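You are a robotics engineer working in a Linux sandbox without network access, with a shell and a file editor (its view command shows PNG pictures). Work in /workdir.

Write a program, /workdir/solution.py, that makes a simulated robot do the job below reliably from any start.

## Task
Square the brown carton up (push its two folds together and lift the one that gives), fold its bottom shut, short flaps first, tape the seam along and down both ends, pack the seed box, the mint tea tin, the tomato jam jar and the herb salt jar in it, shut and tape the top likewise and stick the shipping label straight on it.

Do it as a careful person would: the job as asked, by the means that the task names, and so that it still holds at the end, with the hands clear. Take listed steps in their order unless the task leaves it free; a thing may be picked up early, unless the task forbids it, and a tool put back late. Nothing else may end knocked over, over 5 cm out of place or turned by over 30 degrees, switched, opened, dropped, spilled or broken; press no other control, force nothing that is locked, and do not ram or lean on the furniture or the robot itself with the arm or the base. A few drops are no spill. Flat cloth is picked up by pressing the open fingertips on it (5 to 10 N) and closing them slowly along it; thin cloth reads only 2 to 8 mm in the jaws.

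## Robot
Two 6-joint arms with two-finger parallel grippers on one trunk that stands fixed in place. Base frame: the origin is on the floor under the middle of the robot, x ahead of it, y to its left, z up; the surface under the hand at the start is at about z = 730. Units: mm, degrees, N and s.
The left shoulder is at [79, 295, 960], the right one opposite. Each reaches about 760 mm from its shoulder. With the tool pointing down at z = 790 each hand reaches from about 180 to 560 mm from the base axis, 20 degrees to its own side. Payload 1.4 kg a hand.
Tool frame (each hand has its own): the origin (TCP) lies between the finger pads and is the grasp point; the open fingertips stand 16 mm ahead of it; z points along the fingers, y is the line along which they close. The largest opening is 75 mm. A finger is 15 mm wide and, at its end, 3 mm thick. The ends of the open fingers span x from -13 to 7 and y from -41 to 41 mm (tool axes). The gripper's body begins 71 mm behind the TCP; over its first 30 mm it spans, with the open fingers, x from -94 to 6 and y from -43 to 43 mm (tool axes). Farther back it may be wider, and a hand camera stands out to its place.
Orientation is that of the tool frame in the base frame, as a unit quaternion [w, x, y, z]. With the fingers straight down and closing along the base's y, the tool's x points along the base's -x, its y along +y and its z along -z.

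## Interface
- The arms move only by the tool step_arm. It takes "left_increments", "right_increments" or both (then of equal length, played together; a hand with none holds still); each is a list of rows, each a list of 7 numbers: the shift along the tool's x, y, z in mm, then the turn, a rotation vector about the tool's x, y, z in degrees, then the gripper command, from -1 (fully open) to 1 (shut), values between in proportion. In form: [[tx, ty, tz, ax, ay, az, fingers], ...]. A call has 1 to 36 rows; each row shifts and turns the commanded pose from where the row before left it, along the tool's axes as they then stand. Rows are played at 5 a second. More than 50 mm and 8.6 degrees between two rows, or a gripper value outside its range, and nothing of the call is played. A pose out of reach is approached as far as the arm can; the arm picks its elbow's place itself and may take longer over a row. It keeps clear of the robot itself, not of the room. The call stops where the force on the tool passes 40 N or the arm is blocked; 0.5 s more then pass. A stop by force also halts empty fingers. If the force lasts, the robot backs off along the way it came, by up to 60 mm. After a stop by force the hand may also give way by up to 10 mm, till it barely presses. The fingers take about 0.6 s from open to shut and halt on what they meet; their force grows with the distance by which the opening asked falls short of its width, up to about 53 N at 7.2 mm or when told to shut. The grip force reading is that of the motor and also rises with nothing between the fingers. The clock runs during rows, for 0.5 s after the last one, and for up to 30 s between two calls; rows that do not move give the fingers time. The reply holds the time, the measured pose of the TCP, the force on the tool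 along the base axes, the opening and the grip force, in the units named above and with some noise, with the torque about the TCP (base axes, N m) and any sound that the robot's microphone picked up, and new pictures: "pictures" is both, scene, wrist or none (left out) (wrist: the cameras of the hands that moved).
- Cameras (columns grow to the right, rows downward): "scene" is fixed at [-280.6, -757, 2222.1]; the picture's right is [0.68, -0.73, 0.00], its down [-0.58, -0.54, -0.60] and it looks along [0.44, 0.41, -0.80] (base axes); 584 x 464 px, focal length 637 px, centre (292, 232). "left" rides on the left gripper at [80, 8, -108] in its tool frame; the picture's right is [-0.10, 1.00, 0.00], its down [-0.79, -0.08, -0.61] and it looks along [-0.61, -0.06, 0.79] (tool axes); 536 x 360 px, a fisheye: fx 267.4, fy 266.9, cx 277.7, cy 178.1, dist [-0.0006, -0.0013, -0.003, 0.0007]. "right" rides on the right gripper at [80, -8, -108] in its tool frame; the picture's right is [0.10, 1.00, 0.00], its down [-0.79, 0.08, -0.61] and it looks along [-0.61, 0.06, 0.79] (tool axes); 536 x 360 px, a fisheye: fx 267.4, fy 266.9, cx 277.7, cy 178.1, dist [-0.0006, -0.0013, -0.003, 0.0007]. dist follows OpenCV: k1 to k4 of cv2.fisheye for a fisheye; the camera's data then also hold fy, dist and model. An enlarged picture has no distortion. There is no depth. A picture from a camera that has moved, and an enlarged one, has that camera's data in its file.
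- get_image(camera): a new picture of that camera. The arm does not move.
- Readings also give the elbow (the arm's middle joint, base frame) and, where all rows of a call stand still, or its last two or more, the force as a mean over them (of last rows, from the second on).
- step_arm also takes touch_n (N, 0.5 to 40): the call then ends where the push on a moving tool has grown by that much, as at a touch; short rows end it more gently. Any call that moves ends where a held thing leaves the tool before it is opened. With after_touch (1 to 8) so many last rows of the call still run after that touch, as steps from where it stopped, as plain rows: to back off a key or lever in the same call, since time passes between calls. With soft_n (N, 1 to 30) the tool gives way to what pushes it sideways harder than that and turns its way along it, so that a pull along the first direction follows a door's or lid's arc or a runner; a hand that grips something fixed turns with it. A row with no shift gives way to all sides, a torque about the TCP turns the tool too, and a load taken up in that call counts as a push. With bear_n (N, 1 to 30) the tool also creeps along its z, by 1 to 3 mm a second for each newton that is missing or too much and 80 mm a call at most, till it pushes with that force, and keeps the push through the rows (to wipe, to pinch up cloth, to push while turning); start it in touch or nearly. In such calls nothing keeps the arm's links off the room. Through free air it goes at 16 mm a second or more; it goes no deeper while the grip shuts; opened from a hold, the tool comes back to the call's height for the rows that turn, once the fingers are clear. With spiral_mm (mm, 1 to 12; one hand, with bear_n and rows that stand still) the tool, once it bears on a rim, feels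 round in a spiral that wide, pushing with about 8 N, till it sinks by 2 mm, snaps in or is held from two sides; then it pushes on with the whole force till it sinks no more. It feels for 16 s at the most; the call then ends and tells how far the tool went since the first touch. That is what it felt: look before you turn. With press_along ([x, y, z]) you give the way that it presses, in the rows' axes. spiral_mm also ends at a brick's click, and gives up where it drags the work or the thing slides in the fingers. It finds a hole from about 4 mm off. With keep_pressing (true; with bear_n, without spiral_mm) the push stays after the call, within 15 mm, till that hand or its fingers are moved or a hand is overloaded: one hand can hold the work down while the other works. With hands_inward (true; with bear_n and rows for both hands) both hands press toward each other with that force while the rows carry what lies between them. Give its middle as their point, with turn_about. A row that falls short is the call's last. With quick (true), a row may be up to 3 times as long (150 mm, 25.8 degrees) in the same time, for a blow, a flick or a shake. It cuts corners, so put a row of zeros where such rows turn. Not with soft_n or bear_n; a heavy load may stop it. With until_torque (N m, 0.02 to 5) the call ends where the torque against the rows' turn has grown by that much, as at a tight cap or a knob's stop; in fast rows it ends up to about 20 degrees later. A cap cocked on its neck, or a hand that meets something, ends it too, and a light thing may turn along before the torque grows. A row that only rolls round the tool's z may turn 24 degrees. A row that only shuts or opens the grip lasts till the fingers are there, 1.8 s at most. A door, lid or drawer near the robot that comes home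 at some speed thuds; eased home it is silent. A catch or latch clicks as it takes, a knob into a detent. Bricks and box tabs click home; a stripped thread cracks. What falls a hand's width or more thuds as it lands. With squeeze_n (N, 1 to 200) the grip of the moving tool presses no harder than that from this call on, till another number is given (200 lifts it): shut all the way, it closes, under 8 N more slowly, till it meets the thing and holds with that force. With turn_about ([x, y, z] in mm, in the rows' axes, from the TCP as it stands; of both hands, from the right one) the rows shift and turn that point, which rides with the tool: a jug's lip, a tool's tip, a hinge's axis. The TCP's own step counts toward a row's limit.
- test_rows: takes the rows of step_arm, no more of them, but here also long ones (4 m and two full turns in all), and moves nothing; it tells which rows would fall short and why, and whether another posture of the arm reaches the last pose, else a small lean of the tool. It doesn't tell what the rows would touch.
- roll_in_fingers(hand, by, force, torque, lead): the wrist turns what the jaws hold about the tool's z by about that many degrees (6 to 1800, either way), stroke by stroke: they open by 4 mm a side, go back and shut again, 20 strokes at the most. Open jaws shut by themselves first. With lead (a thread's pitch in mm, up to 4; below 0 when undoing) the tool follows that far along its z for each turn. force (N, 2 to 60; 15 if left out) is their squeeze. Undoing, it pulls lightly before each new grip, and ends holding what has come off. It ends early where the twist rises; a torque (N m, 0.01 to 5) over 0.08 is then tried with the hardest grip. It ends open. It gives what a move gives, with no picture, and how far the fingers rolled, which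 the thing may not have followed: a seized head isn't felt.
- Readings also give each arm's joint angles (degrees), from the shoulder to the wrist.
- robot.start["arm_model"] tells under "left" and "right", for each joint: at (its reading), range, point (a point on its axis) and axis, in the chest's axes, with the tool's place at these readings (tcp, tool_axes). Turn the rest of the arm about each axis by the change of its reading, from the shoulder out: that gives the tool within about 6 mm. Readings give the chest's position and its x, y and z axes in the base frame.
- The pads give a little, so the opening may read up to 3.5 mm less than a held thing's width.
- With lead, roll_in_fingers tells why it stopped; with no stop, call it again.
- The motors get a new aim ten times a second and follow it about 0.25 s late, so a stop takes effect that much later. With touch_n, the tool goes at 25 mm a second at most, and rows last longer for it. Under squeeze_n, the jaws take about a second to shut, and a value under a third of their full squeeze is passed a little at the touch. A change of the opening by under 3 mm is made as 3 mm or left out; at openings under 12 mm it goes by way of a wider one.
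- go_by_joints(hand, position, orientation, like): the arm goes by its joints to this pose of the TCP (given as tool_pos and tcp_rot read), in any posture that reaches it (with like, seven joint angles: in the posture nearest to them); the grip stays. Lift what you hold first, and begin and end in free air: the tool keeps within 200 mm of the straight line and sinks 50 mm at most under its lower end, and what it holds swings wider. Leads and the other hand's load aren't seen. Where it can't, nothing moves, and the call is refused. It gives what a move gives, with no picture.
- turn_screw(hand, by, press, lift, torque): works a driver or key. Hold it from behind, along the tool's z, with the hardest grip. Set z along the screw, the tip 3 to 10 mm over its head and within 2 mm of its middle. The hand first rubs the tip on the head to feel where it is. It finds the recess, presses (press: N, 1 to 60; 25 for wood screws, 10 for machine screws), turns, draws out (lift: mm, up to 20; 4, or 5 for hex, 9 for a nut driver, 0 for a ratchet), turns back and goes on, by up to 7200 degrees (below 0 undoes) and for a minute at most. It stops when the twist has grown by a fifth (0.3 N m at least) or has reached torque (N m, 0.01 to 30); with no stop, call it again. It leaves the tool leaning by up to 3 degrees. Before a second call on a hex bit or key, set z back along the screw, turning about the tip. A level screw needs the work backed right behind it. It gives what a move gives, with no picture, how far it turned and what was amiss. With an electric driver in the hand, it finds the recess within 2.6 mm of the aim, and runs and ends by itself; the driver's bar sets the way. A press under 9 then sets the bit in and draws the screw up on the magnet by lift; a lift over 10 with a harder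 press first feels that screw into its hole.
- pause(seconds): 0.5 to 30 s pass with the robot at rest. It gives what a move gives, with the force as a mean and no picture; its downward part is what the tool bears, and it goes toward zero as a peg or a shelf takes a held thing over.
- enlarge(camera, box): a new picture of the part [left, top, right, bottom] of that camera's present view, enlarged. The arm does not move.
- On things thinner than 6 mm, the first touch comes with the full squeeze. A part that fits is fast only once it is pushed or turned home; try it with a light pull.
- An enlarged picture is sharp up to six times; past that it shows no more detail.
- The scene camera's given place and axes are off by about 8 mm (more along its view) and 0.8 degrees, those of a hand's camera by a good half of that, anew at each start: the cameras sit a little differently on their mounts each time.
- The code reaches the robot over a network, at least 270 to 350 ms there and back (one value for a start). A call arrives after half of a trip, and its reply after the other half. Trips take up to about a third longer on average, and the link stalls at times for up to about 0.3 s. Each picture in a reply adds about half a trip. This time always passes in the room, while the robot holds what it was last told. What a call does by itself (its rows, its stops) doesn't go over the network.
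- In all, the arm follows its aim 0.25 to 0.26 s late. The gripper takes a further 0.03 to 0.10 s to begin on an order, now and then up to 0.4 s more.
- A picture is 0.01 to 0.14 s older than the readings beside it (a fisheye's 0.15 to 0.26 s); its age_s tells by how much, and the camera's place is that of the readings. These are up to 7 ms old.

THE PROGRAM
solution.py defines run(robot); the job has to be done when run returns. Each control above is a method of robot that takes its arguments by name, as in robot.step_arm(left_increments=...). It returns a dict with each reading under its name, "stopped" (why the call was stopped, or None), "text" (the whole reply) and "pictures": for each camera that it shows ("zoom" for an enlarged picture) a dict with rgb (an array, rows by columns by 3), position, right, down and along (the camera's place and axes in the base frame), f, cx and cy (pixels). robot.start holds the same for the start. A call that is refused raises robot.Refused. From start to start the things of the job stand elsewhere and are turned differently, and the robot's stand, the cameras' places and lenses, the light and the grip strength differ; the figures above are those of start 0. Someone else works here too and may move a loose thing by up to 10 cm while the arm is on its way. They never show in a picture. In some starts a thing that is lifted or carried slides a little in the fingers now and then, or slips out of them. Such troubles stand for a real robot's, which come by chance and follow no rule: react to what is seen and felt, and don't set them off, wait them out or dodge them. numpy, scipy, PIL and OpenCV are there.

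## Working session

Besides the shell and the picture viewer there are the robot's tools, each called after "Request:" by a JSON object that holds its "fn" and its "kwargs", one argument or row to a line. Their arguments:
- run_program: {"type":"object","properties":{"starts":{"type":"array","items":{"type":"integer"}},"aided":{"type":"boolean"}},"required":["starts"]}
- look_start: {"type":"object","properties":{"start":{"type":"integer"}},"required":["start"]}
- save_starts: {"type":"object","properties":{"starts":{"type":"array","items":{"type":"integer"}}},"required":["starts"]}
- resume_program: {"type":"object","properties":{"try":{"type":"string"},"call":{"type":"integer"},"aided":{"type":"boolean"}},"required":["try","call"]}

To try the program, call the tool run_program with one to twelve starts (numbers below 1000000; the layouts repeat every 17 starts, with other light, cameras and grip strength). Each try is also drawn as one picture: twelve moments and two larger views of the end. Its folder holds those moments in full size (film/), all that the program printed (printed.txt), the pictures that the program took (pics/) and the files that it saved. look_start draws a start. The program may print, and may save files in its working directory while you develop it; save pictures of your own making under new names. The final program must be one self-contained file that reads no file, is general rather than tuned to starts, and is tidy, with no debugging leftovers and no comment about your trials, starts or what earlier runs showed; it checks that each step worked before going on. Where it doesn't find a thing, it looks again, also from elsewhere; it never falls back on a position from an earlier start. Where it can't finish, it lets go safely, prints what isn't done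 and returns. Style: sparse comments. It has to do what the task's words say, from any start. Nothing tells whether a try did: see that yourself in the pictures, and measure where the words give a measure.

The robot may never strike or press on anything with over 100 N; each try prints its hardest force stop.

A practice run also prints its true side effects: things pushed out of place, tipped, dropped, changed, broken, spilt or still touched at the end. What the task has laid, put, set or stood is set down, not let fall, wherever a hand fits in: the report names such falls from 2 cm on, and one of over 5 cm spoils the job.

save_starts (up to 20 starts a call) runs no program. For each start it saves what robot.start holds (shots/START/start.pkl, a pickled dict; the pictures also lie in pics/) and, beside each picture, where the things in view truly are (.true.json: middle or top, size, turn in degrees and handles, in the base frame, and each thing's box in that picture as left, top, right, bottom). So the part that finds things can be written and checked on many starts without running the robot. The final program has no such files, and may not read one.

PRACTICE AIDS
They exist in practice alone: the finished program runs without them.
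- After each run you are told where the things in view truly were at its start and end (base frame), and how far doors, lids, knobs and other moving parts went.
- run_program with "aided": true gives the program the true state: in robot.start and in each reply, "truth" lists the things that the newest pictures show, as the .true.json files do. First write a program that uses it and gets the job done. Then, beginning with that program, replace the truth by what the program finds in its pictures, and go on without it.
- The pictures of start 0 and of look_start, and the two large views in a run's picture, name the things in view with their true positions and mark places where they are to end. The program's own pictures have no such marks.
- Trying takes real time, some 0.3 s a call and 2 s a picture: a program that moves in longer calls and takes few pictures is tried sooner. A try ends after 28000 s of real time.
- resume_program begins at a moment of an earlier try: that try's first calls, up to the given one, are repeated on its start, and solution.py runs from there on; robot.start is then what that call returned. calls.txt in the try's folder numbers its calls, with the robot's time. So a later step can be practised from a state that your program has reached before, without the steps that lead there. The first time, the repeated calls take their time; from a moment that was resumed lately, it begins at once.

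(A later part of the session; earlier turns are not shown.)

View /workdir/runs/071_start59/film.png

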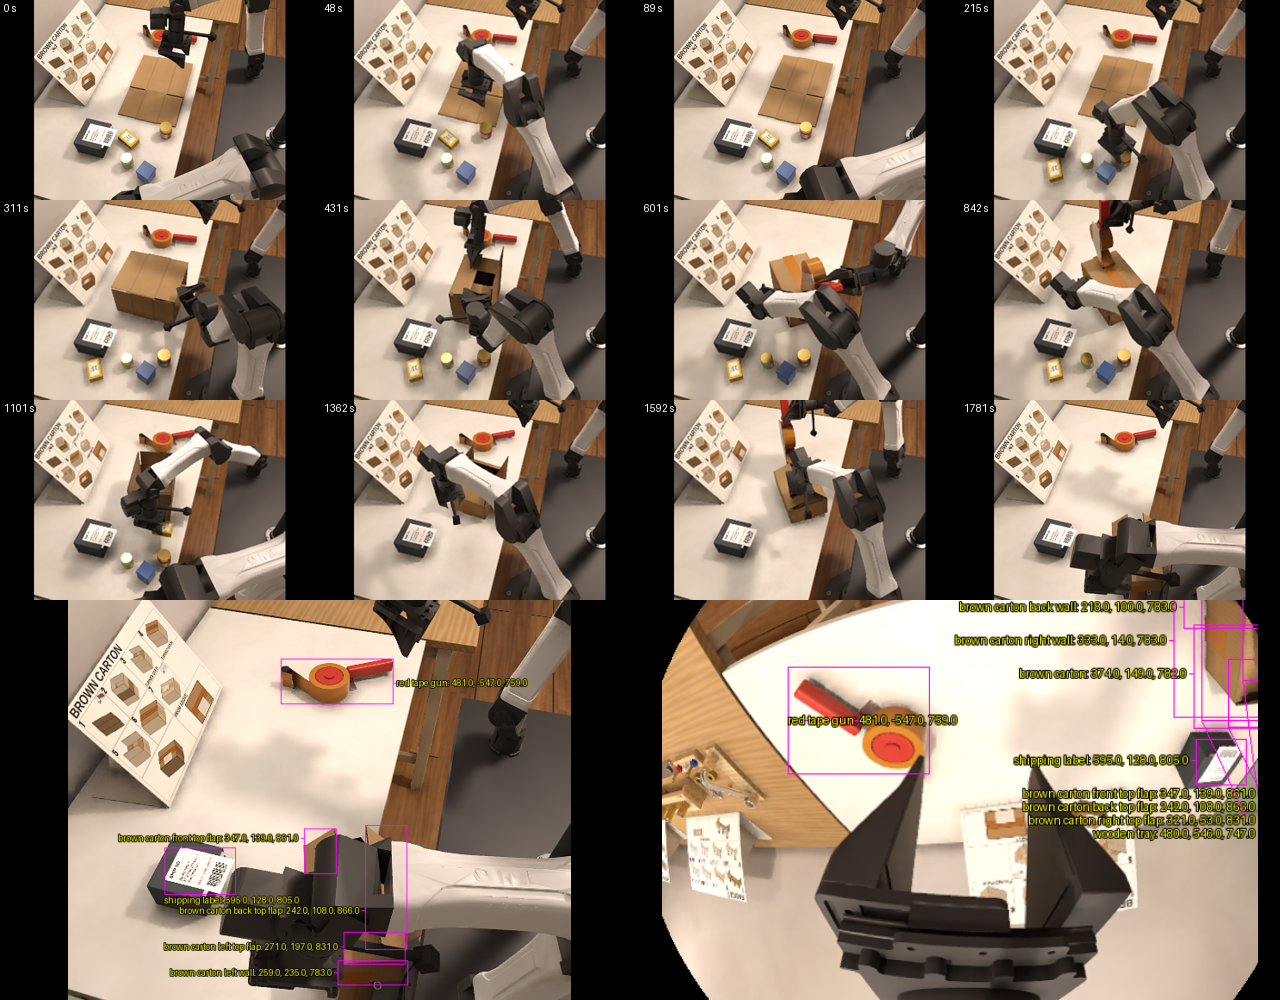

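```bash
cd /workdir && wc -l src/*.py && cat src/h_items.py
```

```text
   169 src/a_geom.py
   287 src/b_arm.py
   283 src/c_vision.py
    78 src/d_shapes.py
   216 src/e_look.py
   180 src/f_poses.py
   116 src/g_plan.py
   301 src/h_items.py
   276 src/i_carton.py
   235 src/j_tape.py
   108 src/k_job.py
  2249 total
# ---------------------------------------------------------------- the items

UNDER = block((0, 1500), (-1000, 1000), (600, TABLE - 9))
FLOOR = TABLE + 2 * CARD
TILTS = (0, 10, -10, 22, -18, 35, -26, 45, 53)

# Where the items go in the carton, and by how much they may lean outwards as they are set down on an edge.
SLOTS = {SEED: ((46,), (0,), (20, 24)), TIN: ((-6, 2, -14), (69,), (0, 8, 14)), JAM: ((-6, 2, -14), (-70,), (0, 8, 14)), SALT: ((-14,), (0, 6, -6), (0, 6))}
BESIDE = (-20, 195, 0)  # where both hands reach an item, in the carton's frame
Transfer = namedtuple('Transfer', 'ease hand tilt z pick put level', defaults=[None] * 6)


def size_of(parts):
    return np.ptp(corners_of(parts), axis=0)


def bearing_of(hand, place):
    return np.degrees(np.arctan2(place[1] - 300 * SIDE[hand], place[0] - 60))


def grip_azimuths(parts, yaw):
    """The directions in which the hand may lean with its jaws across the thing's narrow side."""
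    length, width, _ = size_of(parts)
    if len(parts[0].outline) > 4 and abs(parts[0].T[2, 2]) > 0.9:
        return list(range(0, 360, 15))
    return [yaw + turn for turn in (0, 180) * int(width < length + 3) + (90, 270) * int(length < width + 3)]


def grips(hand, spot, z, tilt, lifts, level=TABLE):
    """Poses over the spot (x, y, azimuth, lean); high up the tool leans outwards, as the wrist must."""
    bearing, lean = bearing_of(hand, spot), sum(spot[3:])
    side = np.sign(sin(bearing - spot[2]))
    T = frame(*spot[:3], level) @ pose(-25 * side * Y, rot(X, side * lean)) @ pose((0, 25 * side, z), pointing(0, tilt))
    return [pose(T[:3, 3] + up * Z, rot(rot(Z, bearing) @ Y, min(lean - max(up - 90, 0) / 7, 0)) @ T[:3, :3]) for up in lifts]


def lifts_over(level):
    return (0, 20, 45, 75) + (110, 150, 190) * (level > TABLE)


def reaching(hand, C, x, y, azimuth, lean, *grip):
    return grips(hand, (*planar(C @ frame(x, y, azimuth)), lean), *grip)


PACKING = Task([
    Reach('right', lambda C, _: [T for k in ((-6, 69, -90, 8, 56, -18), (-6, -70, 90, 8, 54, -18), (46, 0, 90, 20, 27, 0)) for T in reaching('right', C, *k, (0, 75, 190), FLOOR)], (0,), 60),
    *(Reach(h, lambda C, azimuth, h=h: reaching(h, C, *BESIDE[:2], azimuth, 0, 45, 0, (0, 75)), (0, 45, -45), 75) for h in SIDE), *CARRYING.values(),
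], (0, -8, 8), ys=(-119, 255))


class Handling(Planning):
    def free_spots(self, name):
        """Places on bare table with room for an item and for the fingers around it."""
        return self.vacant(self.ground, name, 62)

    def picks(self, name, hand, place, plan, floor=-np.inf):
        shape = self.known[name].parts
        azimuths = sorted(grip_azimuths(shape, place[2]), key=lambda a: abs(wrap(a - bearing_of(hand, place))))
        reach = Reach(hand, lambda _, spot: grips(hand, spot, plan.z, plan.tilt, (0, 35, 75)),
                      [(*place[:2], a) for a in azimuths], min(size_of(shape)[:2].min() + 20, 75))
        return self.ease(reach, None, self.obstacles(name) + [UNDER], floor)

    def puts(self, name, hand, spots, level):
        """For each way to hold the item, the best of the spots to set it down on."""
        size, plans = size_of(self.known[name].parts), []
        for k, (z, tilt) in enumerate(itertools.product(np.maximum(size[2] - (14, 8), (22, 27)), TILTS)):
            reach = Reach(hand, lambda _, spot: grips(hand, spot, z, tilt, lifts_over(level), level), spots, size[:2].min() + 7)
            easy, put = self.ease(reach, None, self.obstacles(name) + [UNDER], max([p.ease - 3 for p in plans], default=-np.inf) if level > TABLE else 0)
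            if put is not None:
                plans.append(Transfer(min(easy, 5.5 - 2.5 * (tilt > 40)) - 0.04 * k, hand, tilt, z, None, put, level))
        return sorted(plans, key=lambda plan: -plan.ease)

    def with_pick(self, name, plans):
        best = Transfer(-np.inf)
        for plan in plans:
            if plan.ease > best.ease:
                easy, pick = self.picks(name, plan.hand, self.known[name].place, plan, best.ease)
                best = best if pick is None else plan._replace(ease=min(easy, plan.ease), pick=pick)
        return best

    def find_again(self, name, views, hand):
        """Find a thing at its known place, near it, or else anywhere."""
        old = self.known[name]
        seen = examine(old.parts, old.place, views)
        for sure in (0.42, 0.38):
            if seen.score < sure:
                views = views + self.look(hand, around(old.place, 120, 40) + 30 * Z, 2, (260, 380), 0.3)
                seen = max(examine(old.parts, old.place, views), self.search(name, views, around(old.place, 150), True), key=lambda s: s.score)
        return self.note(name, seen) if seen.score > 0.27 else self.seek(name, views, True)

    def transfer(self, name, plan):
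        """Carry an item as planned; False if it is not where the plan took it to be."""
        hand, arm, old = plan.hand, self.arms[plan.hand], self.known[name]
        size, width = size_of(old.parts), size_of(old.parts)[:2].min()
        self.park(OTHER[hand])
        self.travel(hand, grips(hand, plan.pick, plan.z, plan.tilt, [75])[0], min(width + 20, 75), hold=2)
        self.find_again(name, [self.view(hand)], hand)
        seen = self.known[name]
        azimuth = min(grip_azimuths(seen.parts, seen.place[2]), key=lambda a: abs(wrap(a - plan.pick[2])))
        if seen.parts is not old.parts or distance((*seen.place[:2], wrap(azimuth - plan.pick[2])), (*plan.pick[:2], 0)) > 20:
            return False
        pick = grips(hand, (*seen.place[:2], azimuth), plan.z, plan.tilt, (0, 20, 45, 75))
        put = grips(hand, plan.put, plan.z, plan.tilt, lifts_over(plan.level), plan.level)
        if gap(arm.now(), pick[-1])[0] > 30:
            self.travel(hand, pick[-1])
        self.known[name] = seen._replace(score=0)
        self.move(**{hand: pick[2::-1]}, mm=14, hold=2)
        self.jaws(hand, 0, hold=4, squeeze_n=35)
        arm.carried = np.array([(*apply(inv(pick[0]), corners_of(self.things.pop(name)).mean(0)), size.max() / 2 + 5)])
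        try:
            self.check_grip(hand, width)
            self.move(**{hand: pick[-1]}, mm=15)
            self.set_down(hand, put, width)
        except Slipped:
            self.known[name] = seen._replace(place=vec(*self.tip(hand)[:2], 0), score=0)
            self.let_loose(hand, width, put[-1])
            raise
        except Trouble:
            self.move(**{hand: [T for T in put if T[2, 3] > self.tip(hand, 0 * Z)[2]] or arm.now()}, mm=15)
            self.set_down(hand, pick, width)
            self.let_loose(hand, width, *pick[1:])
            raise
        self.known[name] = seen._replace(place=vec(*plan.put[:2], seen.place[2] + plan.put[2] - azimuth))
        self.things[name] = placed(seen.parts, frame(*self.known[name].place, plan.level))
        self.let_loose(hand, width, *put[1:])
        return True

    def set_down(self, hand, poses, width):
        self.travel(hand, poses[-1], hold=1, speed=0.8)
        self.check_grip(hand, width)
        self.move(**{hand: poses[:0:-1]}, mm=12, hold=1)
        self.move(**{hand: poses[0]}, mm=6, hold=2)
        if self.tip(hand, 0 * Z)[2] > poses[0][2, 3] + 12:
            raise Trouble('the hand does not get down')

    def let_loose(self, hand, width, *way_up):
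        self.jaws(hand, min(width + 9, 75))
        self.arms[hand].release()
        if len(way_up) > 1:
            self.move(**{hand: list(way_up)}, mm=18)
        else:
            self.rise(hand, by=np.clip(way_up[0][2, 3] - self.tip(hand, 0 * Z)[2], 0, 150))

    def check_grip(self, hand, width):
        if abs(self.width(hand) + 1 - width) > 6:
            raise Slipped(f'the jaws read {self.width(hand)} mm')

    def drag(self, name, part, balls, force):
        """Draw a thing that is too far off to be gripped nearer, with a slanted finger over the far edge of its part, or else on top."""
        parts, corners, best = self.obstacles(name, 'beyond'), part.corners(), (-7, None, None)
        top = vec(*corners.mean(0)[:2], corners[:, 2].max() - 3)

        def stroke(spot, toward, shift, tilt, roll):
            return [touch(pose(), spot + way * shift + up * Z, pointing(toward, tilt, roll), TIP, force * (pull * unit(shift) - press * Z))
                    for way, up, press, pull in ((0, 55, 0, 0), (0, 4, 0, 0), (0, 0, 1, 0), (1, 0, 1, 0.45), (1, 4, 0, 0), (1, 55, 0, 0))]

        for hand, turn in itertools.product(SIDE, (0, 20, -20, 40, -40)):
            toward = bearing_of(hand, top)
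            shift, out = rot(Z, toward + turn) @ (-80 * X), rot(Z, toward)
            spots = [(top - 10 * out @ X + 3 * Z, 5)]
            for aside in (0, 12, -12, 22, -22, 30, -30)[:7 if len(part.outline) == 4 else 1]:
                line = top + grid(range(80), [aside], [0]) @ out.T
                spots += [(edge + over * out @ X, abs(aside) / 15 + 3 - over / 4) for edge in line[part.distance(line) < 0][-1:] for over in (12, 6)]
            lane = clearance(np.vstack([balls_at(pose(way * shift), balls) for way in (0.5, 1)]), parts) / 2
            for spot, cost in spots if top[0] + shift[0] > self.edge + 45 else ():
                cost += abs(turn) / 40
                if min(lane, 1) - cost > best[0]:
                    reach = Reach(hand, lambda _, o: stroke(*o), list(itertools.product([spot], [toward], [shift], (45, 52, 58), (90, -90))))
                    easy, option = self.ease(reach, None, parts, best[0] + cost)
                    best = max(best, (min(easy, lane, 1) - cost, hand, option), key=lambda b: b[0])
        _, hand, option = best
        if hand is None:
            return False
        aims = stroke(*option)
        self.park(OTHER[hand])
        self.travel(hand, aims[0], 0)
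        self.move(**{hand: aims[1:3]}, mm=8, hold=2)
        self.move(**{hand: aims[3:]}, mm=7)
        self.note(name, self.known[name]._replace(place=self.known[name].place + option[2]))
        self.jaws(hand, 75, hold=0)
        self.find_again(name, self.look(hand, around(self.known[name].place, 60, 30) + 20 * Z), hand)
        return True

    def draw_near(self, name):
        highest = max(self.things[name], key=lambda part: part.corners()[:, 2].max())
        return self.drag(name, highest, np.array([(*self.known[name].place[:2], TABLE + 15, 38)]), 5)

    def aside(self, name):
        """The left hand's transfer of an item to another place, where it can be gripped in many ways."""
        spots = [s for s in self.free_spots(name) if np.linalg.norm(s[:2] - self.known[name].place[:2]) > 60]
        spots = sorted(spots, key=lambda s: np.linalg.norm(s[:2] - (450, 270)))[:75:3]
        return self.with_pick(name, self.puts(name, 'left', [(*s[:2], bearing_of('left', s) + turn) for turn in (0, 50, -50) for s in spots], TABLE))

    def bring(self, name, choose):
        """Make the transfers that choose(number of rounds so far) plans, until it plans none or the item is packed."""
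        for rounds in range(10):
            if self.known[name].score == 0:
                self.recover(name)
            plan = None if name in self.packed else choose(rounds)
            if plan is None:
                return
            try:
                if plan.ease < -1:
                    plan = max(plan, self.aside(name), key=lambda p: p.ease)
                if plan.ease < -1 and self.draw_near(name):
                    continue
                if plan.ease < -8:
                    break
                if self.transfer(name, plan) and plan.level > TABLE:
                    self.packed.add(name)
            except Trouble as trouble:
                print(f'{name}: {trouble}')
        raise Trouble(f'the {name} could not be moved')

    def recover(self, name):
        """Find an item that fell."""
        place = self.known[name].place
        if self.top != ON_BOTTOM or np.linalg.norm(place[:2] - self.box[:2]) > 170 or not self.find_inside(name):
            self.seek(name, self.look('left' if place[1] > 0 else 'right', around(place, 120, 40) + 20 * Z, 2), True)

    def find_inside(self, name):
        spots = apply(frame(*self.box[:3], FLOOR), grid(range(-63, 64, 9), range(-99, 100, 9), [30]))
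        others = [cylinder(44, (FLOOR, FLOOR + 70), None, self.known[n].place[:2]) for n in self.packed]
        spots = spots[np.min([np.ones(len(spots))] + [part.distance(spots) for part in others], 0) > 0]
        colours = ' '.join(part.colour for part in ITEMS[name]).replace('gold', 'yellow')
        self.park('left')
        self.jaws('right', 75, hold=0)
        views = self.look('right', spots, 3, (280, 380), 0.05)
        hits = spots[np.any([in_sight(v, spots, self.things['carton'] + others) & (v.shows(colours, spots)[0] > 0.6) for v in views], 0)]
        if len(hits) < 10:
            return False
        self.note(name, Seen([cylinder(36, (0, 66), None)], vec(*np.median(hits, 0)[:2], 0), 1))
        self.packed.add(name)
        return True

    def clear_room(self):
        taken = self.work_room()

        def choose(_):
            here, gap_at = self.known[name].place, lambda s: min(spacing(np.array([(*s[:2], TABLE + 30, 0)]), taken), 58)
            better = [s for s in self.free_spots(name) if gap_at(s) > gap_at(here) + 8]
            if clearance(taken, self.things[name]) > 10 or not better:
                return None
            best = sorted(better, key=lambda s: np.linalg.norm(s[:2] - here[:2]) - 20 * gap_at(s))
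            spots = [(*s[:2], bearing_of('left', s) + turn) for s in best[:40:2] for turn in (0, 50, -50)]
            return self.with_pick(name, self.puts(name, 'left', spots, TABLE))

        for name in sorted(ITEMS, key=lambda n: -self.known[n].place[1]):
            with suppress(Trouble):
                self.bring(name, choose)

    def hand_over(self, name, packing):
        """The left hand's transfer to a spot from which the right hand can pack the item."""
        offset, beside, rated = grip_azimuths(self.known[name].parts, 0)[0], apply(frame(*self.box[:3]), BESIDE), []
        for s in sorted(self.free_spots(name), key=lambda s: np.linalg.norm(s - beside))[:150]:
            for azimuth in bearing_of('left', s) + vec(0, 45, -45):
                if sum(easy > 5 for easy, _ in rated) < 24:
                    rated.append((self.picks(name, 'right', (*s[:2], azimuth - offset), packing, 0)[0], (*s[:2], azimuth)))
        least = min(5, max(rated, default=[0])[0] - 1.5)
        return self.with_pick(name, self.puts(name, 'left', [spot for easy, spot in rated if easy > least][:24], TABLE))

    def make_way(self, name):
        """Set aside the item that stands closest to this one, or to the place where it changes hands."""
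        places = self.known[name].place[:2], apply(frame(*self.box[:3]), BESIDE)[:2]
        away = {n: np.linalg.norm(np.subtract(places, self.known[n].place[:2]), axis=1) - (105, 135) for n in set(ITEMS) - self.packed - {name}}
        for other in sorted((n for n in away if away[n].min() < 0), key=lambda n: away[n].min()):
            if self.aside(other).ease > 0:
                start = self.known[other].place[:2]
                with suppress(Trouble):
                    self.bring(other, lambda _: self.aside(other) if np.linalg.norm(self.known[other].place[:2] - start) < 50 else None)
                return True

    def slots(self, name):
        """Places in the carton for an item: its own ones or, if another item lies there, those with most room."""
        C, (xs, ys, leans) = frame(*self.box[:3]), SLOTS[name]
        others = [part for n in self.packed for part in self.things[n]]
        room = lambda s: clearance(np.array([(*s[:2], FLOOR + 15, 27)]), others)
        spots = [s for s in apply(C, grid(xs, ys)) if room(s) > 0] or sorted(apply(C, grid((-14, 8, 30), range(-70, 71, 14))), key=room)[-4:]
        return [(*s[:2], self.box[2] + side + turn, lean) for lean in leans for turn in (0, 8, -8) for side in (90, -90) for s in spots]

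    def pack(self):
        def plan(rounds):
            plans = self.puts(name, 'right', self.slots(name), FLOOR)
            direct = self.with_pick(name, plans)
            if direct.ease > min(plans[0].ease - 0.7, ENOUGH) - 0.6 * rounds:
                return direct
            passing = self.hand_over(name, plans[0])
            return passing if passing.ease > min(direct.ease, 1) else direct

        def choose(rounds):
            before, chosen = self.box, plan(rounds)
            if chosen.ease < -1 and self.make_way(name):
                chosen = plan(rounds)
            if chosen.level == FLOOR and distance(self.locate_standing(before), before) > 3:
                return plan(rounds)
            return chosen

        for name in SLOTS:
            self.bring(name, choose)
```

```bash
cd /workdir && cat src/j_tape.py src/g_plan.py
```

```text
# ---------------------------------------------------------------- tape

GUN_WEIGHT, GUN_CENTRE, HANDLE = 4.5, vec(10, 0, 29), vec(0, 22, 34)
SHIFTING_GRIPS = [pose((-70, -17, 27), pointing(turn, tilt)) for turn, tilts in ((0, (0, 12, 24, 34)), (180, (0, 12, 24))) for tilt in tilts]
Pick = namedtuple('Pick', 'ease grip lean rest', defaults=[None] * 3)


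def leaning(grip, lean):
    """A grip that leans across the handle to reach farther; as the jaws shut, they roll the gun into line."""
    return pose(grip[:3, 3] + abs(lean) / 5 * Z, rot(X, lean) @ grip[:3, :3])


def backed(T, by):
    return T @ pose(-by * Z)


class Taping(Building):
    def gun_frame(self):
        return frame(*self.known['gun'].place) @ self.known['gun'].parts[0].T

    def gun_ease(self, T, floor=-np.inf):
        way = Reach('right', lambda *_: [T, shifted(T, 50 * Z), backed(T, 80)], opening=50)
        return self.ease(way, None, self.obstacles('gun') + [UNDER], floor)[0]

    def gun_picks(self, grips):
        """How well the hand gets at the gun as it lies with each grip, leaning no more than it must."""
        G, picks = self.gun_frame(), []
        for grip in grips:
            leans = [lean for lean in (0, 12, -12, 22, -22) if clearance(balls_at(leaning(grip, lean), hand_balls(50)), GUN[1:]) > 0]
            picks += sorted((Pick(min(self.gun_ease(G @ leaning(grip, lean)), 3.5 - abs(lean) / 14 if lean else AMPLE), grip, lean) for lean in leans),
                            key=lambda pick: pick.ease)[-1:]
        return picks

    def best_move(self, picks, rest, floor=-np.inf):
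        moves = [p._replace(ease=min(p.ease, self.gun_ease(rest @ p.grip, floor)), rest=rest) for p in picks if p.ease > floor]
        return max(moves, key=lambda move: move.ease, default=Pick(-np.inf))

    def take_gun(self, grip, lean, rest):
        """Grip the gun, to be set down later at rest; False if it is not where it was taken to be."""
        G = self.gun_frame()
        self.travel('right', backed(G @ leaning(grip, lean), 85), 60 - abs(lean) / 4, hold=2)
        self.find_again('gun', self.glance(corners_of(self.things['gun']), ['right']), 'right')
        if max(np.divide(gap(G, self.gun_frame()), (20, 10))) > 1:
            return False
        T = self.gun_frame() @ leaning(grip, lean)
        self.move(right=[backed(T, 40), T], mm=15, hold=2)
        self.jaws('right', 45, 35, 27, 20, 10, 0, squeeze_n=200)
        del self.things['gun']
        self.grip, self.gun_rest = grip, rest
        self.check_handle()
        self.right.load, self.right.carried = [(GUN_WEIGHT * Z, apply(inv(grip), GUN_CENTRE))], balls_at(inv(grip), GUN_BALLS)
        return True

    def check_handle(self):
        self.check_grip('right', abs(self.grip[:3, 1]) @ HANDLE)

    def lay_gun(self):
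        T, flat = self.gun_rest @ self.grip, self.gun_rest[2, 2] > 0.99
        self.move(right=shifted(T, 12 * Z), mm=15, hold=1)
        self.move(right=T, mm=5, hold=1)
        self.right.release()
        self.check_handle()
        self.move(right=T, hold=1)
        self.jaws('right', 55 if flat else 70)
        if flat:
            self.note('gun', Seen(GUN, planar(self.gun_rest), 1))
        self.move(right=backed(T, 85), mm=18 if flat else 8)

    def return_gun(self):
        if len(self.right.carried):
            self.travel('right', shifted(self.gun_rest @ self.grip, 50 * Z), speed=0.7)
            self.lay_gun()

    def look_for_gun(self):
        place = apply(self.right.now() @ inv(self.grip), GUN_CENTRE)
        self.things['gun'] = placed([cylinder(160, (0, 110), None)], frame(*place[:2], 0))
        self.jaws('right', 60, hold=1)
        self.rise('right', by=max(TABLE + 170 - self.tip('right')[2], 20))
        spots = around(place, 150, 50) + 20 * Z
        views = self.look('right', spots, 3, (300, 420)) + [self.overview(spots)]
        seen = self.search('gun', views, around(place, 224, 14), True)
        if seen.score > 0.42:
            self.note('gun', seen)
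        else:
            self.seek('gun', views, True)

    def rolling_move(self):
        """A move that sets a fallen gun down so far rolled that it tips a quarter turn towards its proper side."""
        parts, down, best = self.obstacles('gun'), np.round(-self.gun_frame()[2, :3]), Pick(-np.inf)
        P = resting(GUN, rot(X, -102) @ rot(Z, -21) if down[2] else rot(X, -42 * down[1]))[0].T
        picks = self.gun_picks([pose((-60, -17, 28), axes(down, s * X) @ rot(Y, t)) for t in (0, 15, -15, 30, -30) for s in (1, -1)])
        for place in grid(self.gun_home[0] + np.arange(-80, 81, 40), self.gun_home[1] + np.arange(-40, 81, 40), range(0, 360, 20)):
            balls = balls_at(frame(*place) @ P, GUN_BALLS)
            room = min(clearance(balls, parts) - 45, balls[:, 0].min() - self.edge - 25) / 3
            if room > best.ease:
                move = self.best_move(picks, frame(*place) @ P, best.ease)
                best = max(best, move._replace(ease=min(move.ease, room)), key=lambda b: b.ease)
        return best

    def drag_gun(self):
        G = self.gun_frame()
        return self.drag('gun', self.things['gun'][1], balls_at(G, GUN_BALLS), 10 if abs(G[2, 2]) > 0.9 else 7)

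    def shift_gun(self, *places):
        """Lay the gun at the first of the places that one grip allows; failing that, make it easier to get at."""
        G, picks = self.gun_frame(), self.gun_picks(SHIFTING_GRIPS)
        moves = [self.best_move(picks, frame(*place)) for place in places]
        move = max(moves, key=lambda m: min(m.ease, -1))
        if move.ease < -1 and G[2, 2] < 0.9:
            move = max(move, self.rolling_move(), key=lambda m: m.ease)
        if move.ease < -1 and self.drag_gun():
            return
        if move.ease < -8:
            raise Trouble('the tape gun is out of reach')
        if self.take_gun(*move[1:]):
            if move.lean or G[2, 2] < 0.9 or max(np.divide(gap(G, move.rest), (180, 100))) > 1:
                self.rise('right', by=50, mm=10)
                self.return_gun()
            else:
                self.rise('right', by=15, mm=8)
                self.lay_gun()

    def ready_place(self):
        """Where the gun has to lie to be taken with the camera towards its roller, as taping needs."""
        (shape, here, _), parts, best = self.known['gun'], self.obstacles('gun'), (-np.inf, None)
        places = [planar(shifted(frame(*self.gun_home) @ frame(-20, 0, yaw - self.gun_home[2], 0) @ pose(20 * X), (dx, dy, 0)))
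                  for dx, dy, yaw in grid(range(-150, 91, 30), range(-60, 121, 30), range(0, 81, 8))]
        near = here if distance(here, self.gun_home) < 250 else self.gun_home
        for place in [here] * (shape is GUN) + sorted(places, key=lambda p: distance(p, near)):
            cost, F = (distance(place, near) / 80 + 3) * (place is not here), frame(*place)
            least = min(AMPLE, clearance(balls_at(F, GUN_BALLS), parts) / 3, (place[0] - self.edge - 75) / 3, (place[1] - self.gun_home[1] + 45) / 3)
            for grips in ([GUN_GRIP], SHIFTING_GRIPS[:4])[:1 + (place is not here)]:
                if least - cost > best[0]:
                    least = min(least, max(self.gun_ease(F @ grip, best[0] + cost) for grip in grips))
            best = max(best, (least - cost, place), key=lambda b: b[0])
        return best[1]

    def with_gun(self, action):
        """Repeat the action until it reports success; before each round the gun is set down, or found if it fell."""
        for _ in range(18):
            if len(self.right.carried):
                self.attempt(self.return_gun)
            elif 'gun' not in self.things:
                self.attempt(self.look_for_gun)
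            elif self.attempt(action):
                return
        raise Trouble('the tape gun could not be handled')

    def ready_gun(self):
        place = self.ready_place()
        return place is self.known['gun'].place or self.shift_gun(place, self.gun_home)

    def fetch_gun(self):
        if self.ready_gun() and self.take_gun(GUN_GRIP, 0, self.gun_frame()):
            self.move(right=shifted(self.right.now(), 50 * Z), mm=12)
            self.travel('right', roller_at(self.crease_frame(), -185, -35, 115), hold=3, speed=0.7)
            self.check_handle()
            return True

    def gun_back_home(self):
        if max(np.divide(gap(self.gun_frame(), frame(*self.gun_home)), (20, 10))) < 1:
            return True
        self.shift_gun(self.gun_home, self.ready_place())
        if 'gun' in self.things:
            self.find_again('gun', self.glance(corners_of(self.things['gun']), ['right']), 'right')

    def tape_sounds(self):
        """Since the last call: a rip for each piece of tape that was laid, a snap where the strip ended."""
        sounds, self.heard = [s for s in self.heard if s in ('rip', 'snap')], []
        return sounds

    def lay_tape(self):
        """One strip, up the right end, along the seam and down the left end; tells for each if the tape was heard to run there."""
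        C = self.crease_frame()
        tilt, way = self.option(BRIDGING, C), self.option(PINNING, C)
        roller = lambda y, z, slope, along=0, down=0: roller_at(C, y, z, slope, (along, -down), self.grip)
        reached = lambda: apply(inv(C), self.tip('right', apply(inv(self.grip), ROLLER)))[1:] - (0, CARD)
        self.travel('left', bridge(C, 75, tilt), 75)
        self.move(left=[bridge(C, 45, tilt), bridge(C, 22, tilt, 3)], mm=8)
        self.move(left=[bridge(C, 10, tilt, 10), bridge(C, 0, tilt, 21)], mm=6, hold=2, openings={'left': (70, 64, 58, 52, 46, 40)})
        self.move(right=roller(-150, -58, 120), mm=15, deg=4, hold=1)
        self.move(right=[roller(-130.5, -58, 120), roller(-130.5, -58, 120, 6.5)], mm=5, hold=2)
        self.tape_sounds()
        self.move(right=[roller(-130.5, -30, 118, 6.5), roller(-130.5, -10, 114, 6.5)], mm=7, deg=4, hold=2)
        wall, right_end = reached()[0], self.tape_sounds()[-1:] == ['rip']
        # The soft wrist springs forward as the roller clears the edge, so it is set down again where it left the card.
        for z in range(-3, 22, 4):
            self.move(right=roller(-130.5, z, 110, 6), mm=5, hold=1)
            if reached()[0] > wall + 12:
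                break
        landing = max(reached()[0] - 13, -113)
        self.move(right=[roller(landing, 13, 106), roller(landing, 12, 106, 0, 9)], mm=8, deg=4, hold=2)
        self.move(right=[roller(y, 12, 85, 0, 9) for y in (-60, -30)], mm=7, deg=3, hold=2)
        self.move(left=[bridge(C, 0, tilt), bridge(C, 45, tilt)], mm=12)
        self.move(left=corner_pin(C, 40, way), openings={'left': [0]})
        self.move(left=[corner_pin(C, 8, way), corner_pin(C, -2, way)], mm=8, hold=2)
        self.move(left=corner_pin(C, self.tip('left')[2] - C[2, 3] - CARD - 2, way, 15), mm=8, hold=1)
        self.move(right=[roller(35, 12, 70, 0, 9), roller(90, 11, 42, 0, 8)], mm=10, deg=4, hold=2)
        lag, level = reached() - (90, 0)
        for y in range(110, 160, 6):
            self.move(right=roller(y - lag, min(level, 12) + 3, 39, 0, 6), mm=6, hold=2)
            if reached()[1] < level - 5:
                break
        self.move(right=[roller(max(reached()[0], 132), -11, 39, 0, 2), roller(130, -11, 39, -7, 1)], mm=7, hold=2)
        seam = self.tape_sounds()
        for force in (7, 10):
            self.move(right=[roller(130, -11, 39, -force, 1), roller(130, -58, 39, -force, 1)], mm=5, hold=2)
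            left_end = self.tape_sounds()
            if left_end:
                break
        for slope in (54, 60, 66):
            self.move(right=roller(130, -58, slope, -6, 1), mm=5, deg=4, hold=2)
            if 'snap' in self.tape_sounds():
                break
        self.move(right=[roller(162, -50, slope), roller(162, 40, 75)], mm=15, deg=4)
        self.move(right=roller(-190, 45, 110), left=[corner_pin(C, 30, way), corner_pin(C, 70, way)])
        return right_end, len(seam) >= 7 and 'snap' not in seam, left_end[:1] == ['rip']

    def tape(self):
        covered = np.zeros(3, bool)
        for _ in range(3):
            self.settle(TAPING)
            self.park('left')
            self.with_gun(self.fetch_gun)
            covered |= self.attempt(self.lay_tape) or False
            self.park('left')
            self.with_gun(self.ready_gun)
            shut = self.locate_standing(self.box, SHUT, TENT, hands=['right'])[[4, 6]].min() > 75
            if shut and covered.all():
                return
        if not (shut or covered.all()):
            raise Trouble('the tape does not hold')
        print('The tape may have a gap.')


# ---------------------------------------------------------------- where to work

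AMPLE, ENOUGH = 8.0, 3.0  # degrees from the joints' limits, or half the mm from other things


def footprint(task, place):
    spots = grid(np.linspace(*task.xs, 9), np.linspace(*task.ys, 13), [15])
    return np.c_[apply(frame(*place), spots), np.zeros(len(spots))]


def distance(a, b):
    return np.linalg.norm((np.subtract(a[:3], b[:3])) * (1, 1, 2))


class Planning(Looking):
    top = LYING

    def filled_by(self, reach, C, option):
        arm = self.arms[reach.hand]
        return np.vstack([arm.balls(arm.joints_for(aim)[0], reach.opening, reach.carried) for aim in reach.aims(C, option)])

    def ease(self, reach, C, parts=(), floor=-np.inf):
        """How well a hand reaches its aims, with the best of the options, and that option."""
        arm, best = self.arms[reach.hand], (floor, None)
        other = self.filled_by(reach.beside, C, 0) if reach.beside else None
        for option in reach.options:
            least = AMPLE
            for aim in reach.aims(C, option):
                q, margin = arm.joints_for(aim)
                least = min(least, margin)
                if least > best[0]:
                    balls = arm.balls(q, reach.opening, reach.carried)
                    least = min(least, clearance(balls, [*parts, *BODY]) / 2, spacing(balls, other) / 2 if reach.beside else least)
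                if least <= best[0]:
                    break
            best = max(best, (least, option), key=lambda b: b[0])
            if least == AMPLE:
                break
        return best if best[1] is not None else (-np.inf, None)

    def option(self, reach, C):
        return self.ease(reach, C, self.obstacles('carton'))[1]

    def suited(self, task, top, place, parts, floor=-np.inf):
        ground = footprint(task, place)
        least = min(AMPLE, clearance(ground, parts) / 2, ENOUGH + (ground[:, 0].min() + task.overhang - self.edge) / 2,
                    clearance(task.free, [block(task.xs, task.ys, (0, top), T=frame(*place))]) / 2 - 3)
        for reach in task.reaches:
            if least > floor:
                least = min(least, self.ease(reach, frame(*place, TABLE + top), parts, floor)[0])
        return least

    def place_for(self, task, top, here, parts, enough=ENOUGH):
        """The present place if it suits the task enough, else the nearest that suits it well."""
        if self.suited(task, top, here[:3], parts, enough - 1) >= enough:
            return vec(*here[:3])
        best = -np.inf, None
        for place in sorted(grid(range(305, 541, 15), range(-270, 1, 15), task.yaws), key=lambda p: distance(p, here)):
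            cost = distance(place, here) / 45
            if AMPLE - cost > best[0]:
                best = max(best, (self.suited(task, top, place, parts, best[0] + cost) - cost, place), key=lambda b: b[0])
        return best[1]

    def sweep(self, task, top, place, parts):
        """Spheres that fill what the carton and the arms take up in a task."""
        C = frame(*place, TABLE + top)
        return np.vstack([footprint(task, place)] + [self.filled_by(r, C, self.ease(r, C, parts)[1]) for r in task.reaches])

    def fixtures(self, task):
        return self.obstacles('carton', *ITEMS, *['gun'] * (task is TAPING))

    def work_room(self):
        """Plan where the carton is to be in each step, as if the items were not there."""
        here, balls = self.known['carton'].place, []
        for task, top in ((SQUARING, LYING), (STANDING_UP, ON_FLAPS), (TAPING, ON_FLAPS), (TURNING_OVER, ON_FLAPS), (OPENING_OUT, ON_BOTTOM), (PACKING, ON_BOTTOM), (FOLDING, ON_BOTTOM), (TAPING, ON_BOTTOM)):
            place = self.place_for(task, top, here, self.fixtures(task), ENOUGH if task is SQUARING else np.inf)
            balls += [self.sweep(task, top, place, self.fixtures(task)), footprint(task, (here + place) / 2)]
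            here = planar(frame(*place) @ SQUARED) if task is SQUARING else place
        balls = np.vstack(balls)
        return balls[balls[:, 2] - balls[:, 3] < TABLE + 110]

    def locate(self, *states, hands=()):
        """Find the carton again; the states (stance, values) are those in which it may be, the likeliest first."""
        self.things['carton'] = carton_at(*states[0])
        points, empty = corners_of(self.things['carton']), [h for h in ('right', 'left') if not len(self.arms[h].carried)]
        self.park(*empty[::-1], clear_of=points)
        views, spare, starts = self.glance(points), empty * 2, states
        for hand in hands:
            views += self.look(hand, points, 1, (300, 420))
        while True:
            fits = [(stance, fit(partial(carton_at, stance), v, views, (20, 20, 8, 1 + v[3] / 18, 6, 3, 6, 3)[:len(v)])) for stance, v in starts]
            stance, found = max(fits, key=lambda f: f[1].quality * f[1].points)
            if found.quality > 0.68 and (found.doubt[:3] < (2, 2, 1.5)).all() or not spare:
                break
            views += self.look(spare.pop(0), points, 1, (320, 450))
            starts = [(stance, found.values)] + [(s, np.r_[place, v[3:]]) for s, v in states for place in likely_places(
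                placed(carton_at(s, np.r_[0, 0, 0, v[3:]]), pose(-TABLE * Z)), views, around(v, 120, 15), v[2] + np.arange(-32, 33, 8), 2)]
        if found.quality < 0.45:
            raise Trouble('the carton is not as it should be')
        self.top, self.box, self.things['carton'], self.views = stance, found.values, carton_at(stance, found.values), views
        return self.box

    def locate_standing(self, place, *stages, hands=()):
        guesses = [np.r_[place[:3], 90, flaps] for flaps in stages] or [np.r_[place[:3], self.box[3:]]]
        return self.locate(*((self.top, g) for g in guesses), hands=hands)

    def locate_moved(self, goal):
        return self.locate(*((self.top, np.r_[self.box[:3] + t * (goal - self.box[:3]), self.box[3:]]) for t in (1, 0.5, 0)))

    def locate_lying(self, place, *squares, hands=()):
        return self.locate(*((LYING, np.r_[place[:3], s]) for s in squares), hands=hands)

    def crease_frame(self):
        return frame(*self.box[:3], TABLE + self.top)
```

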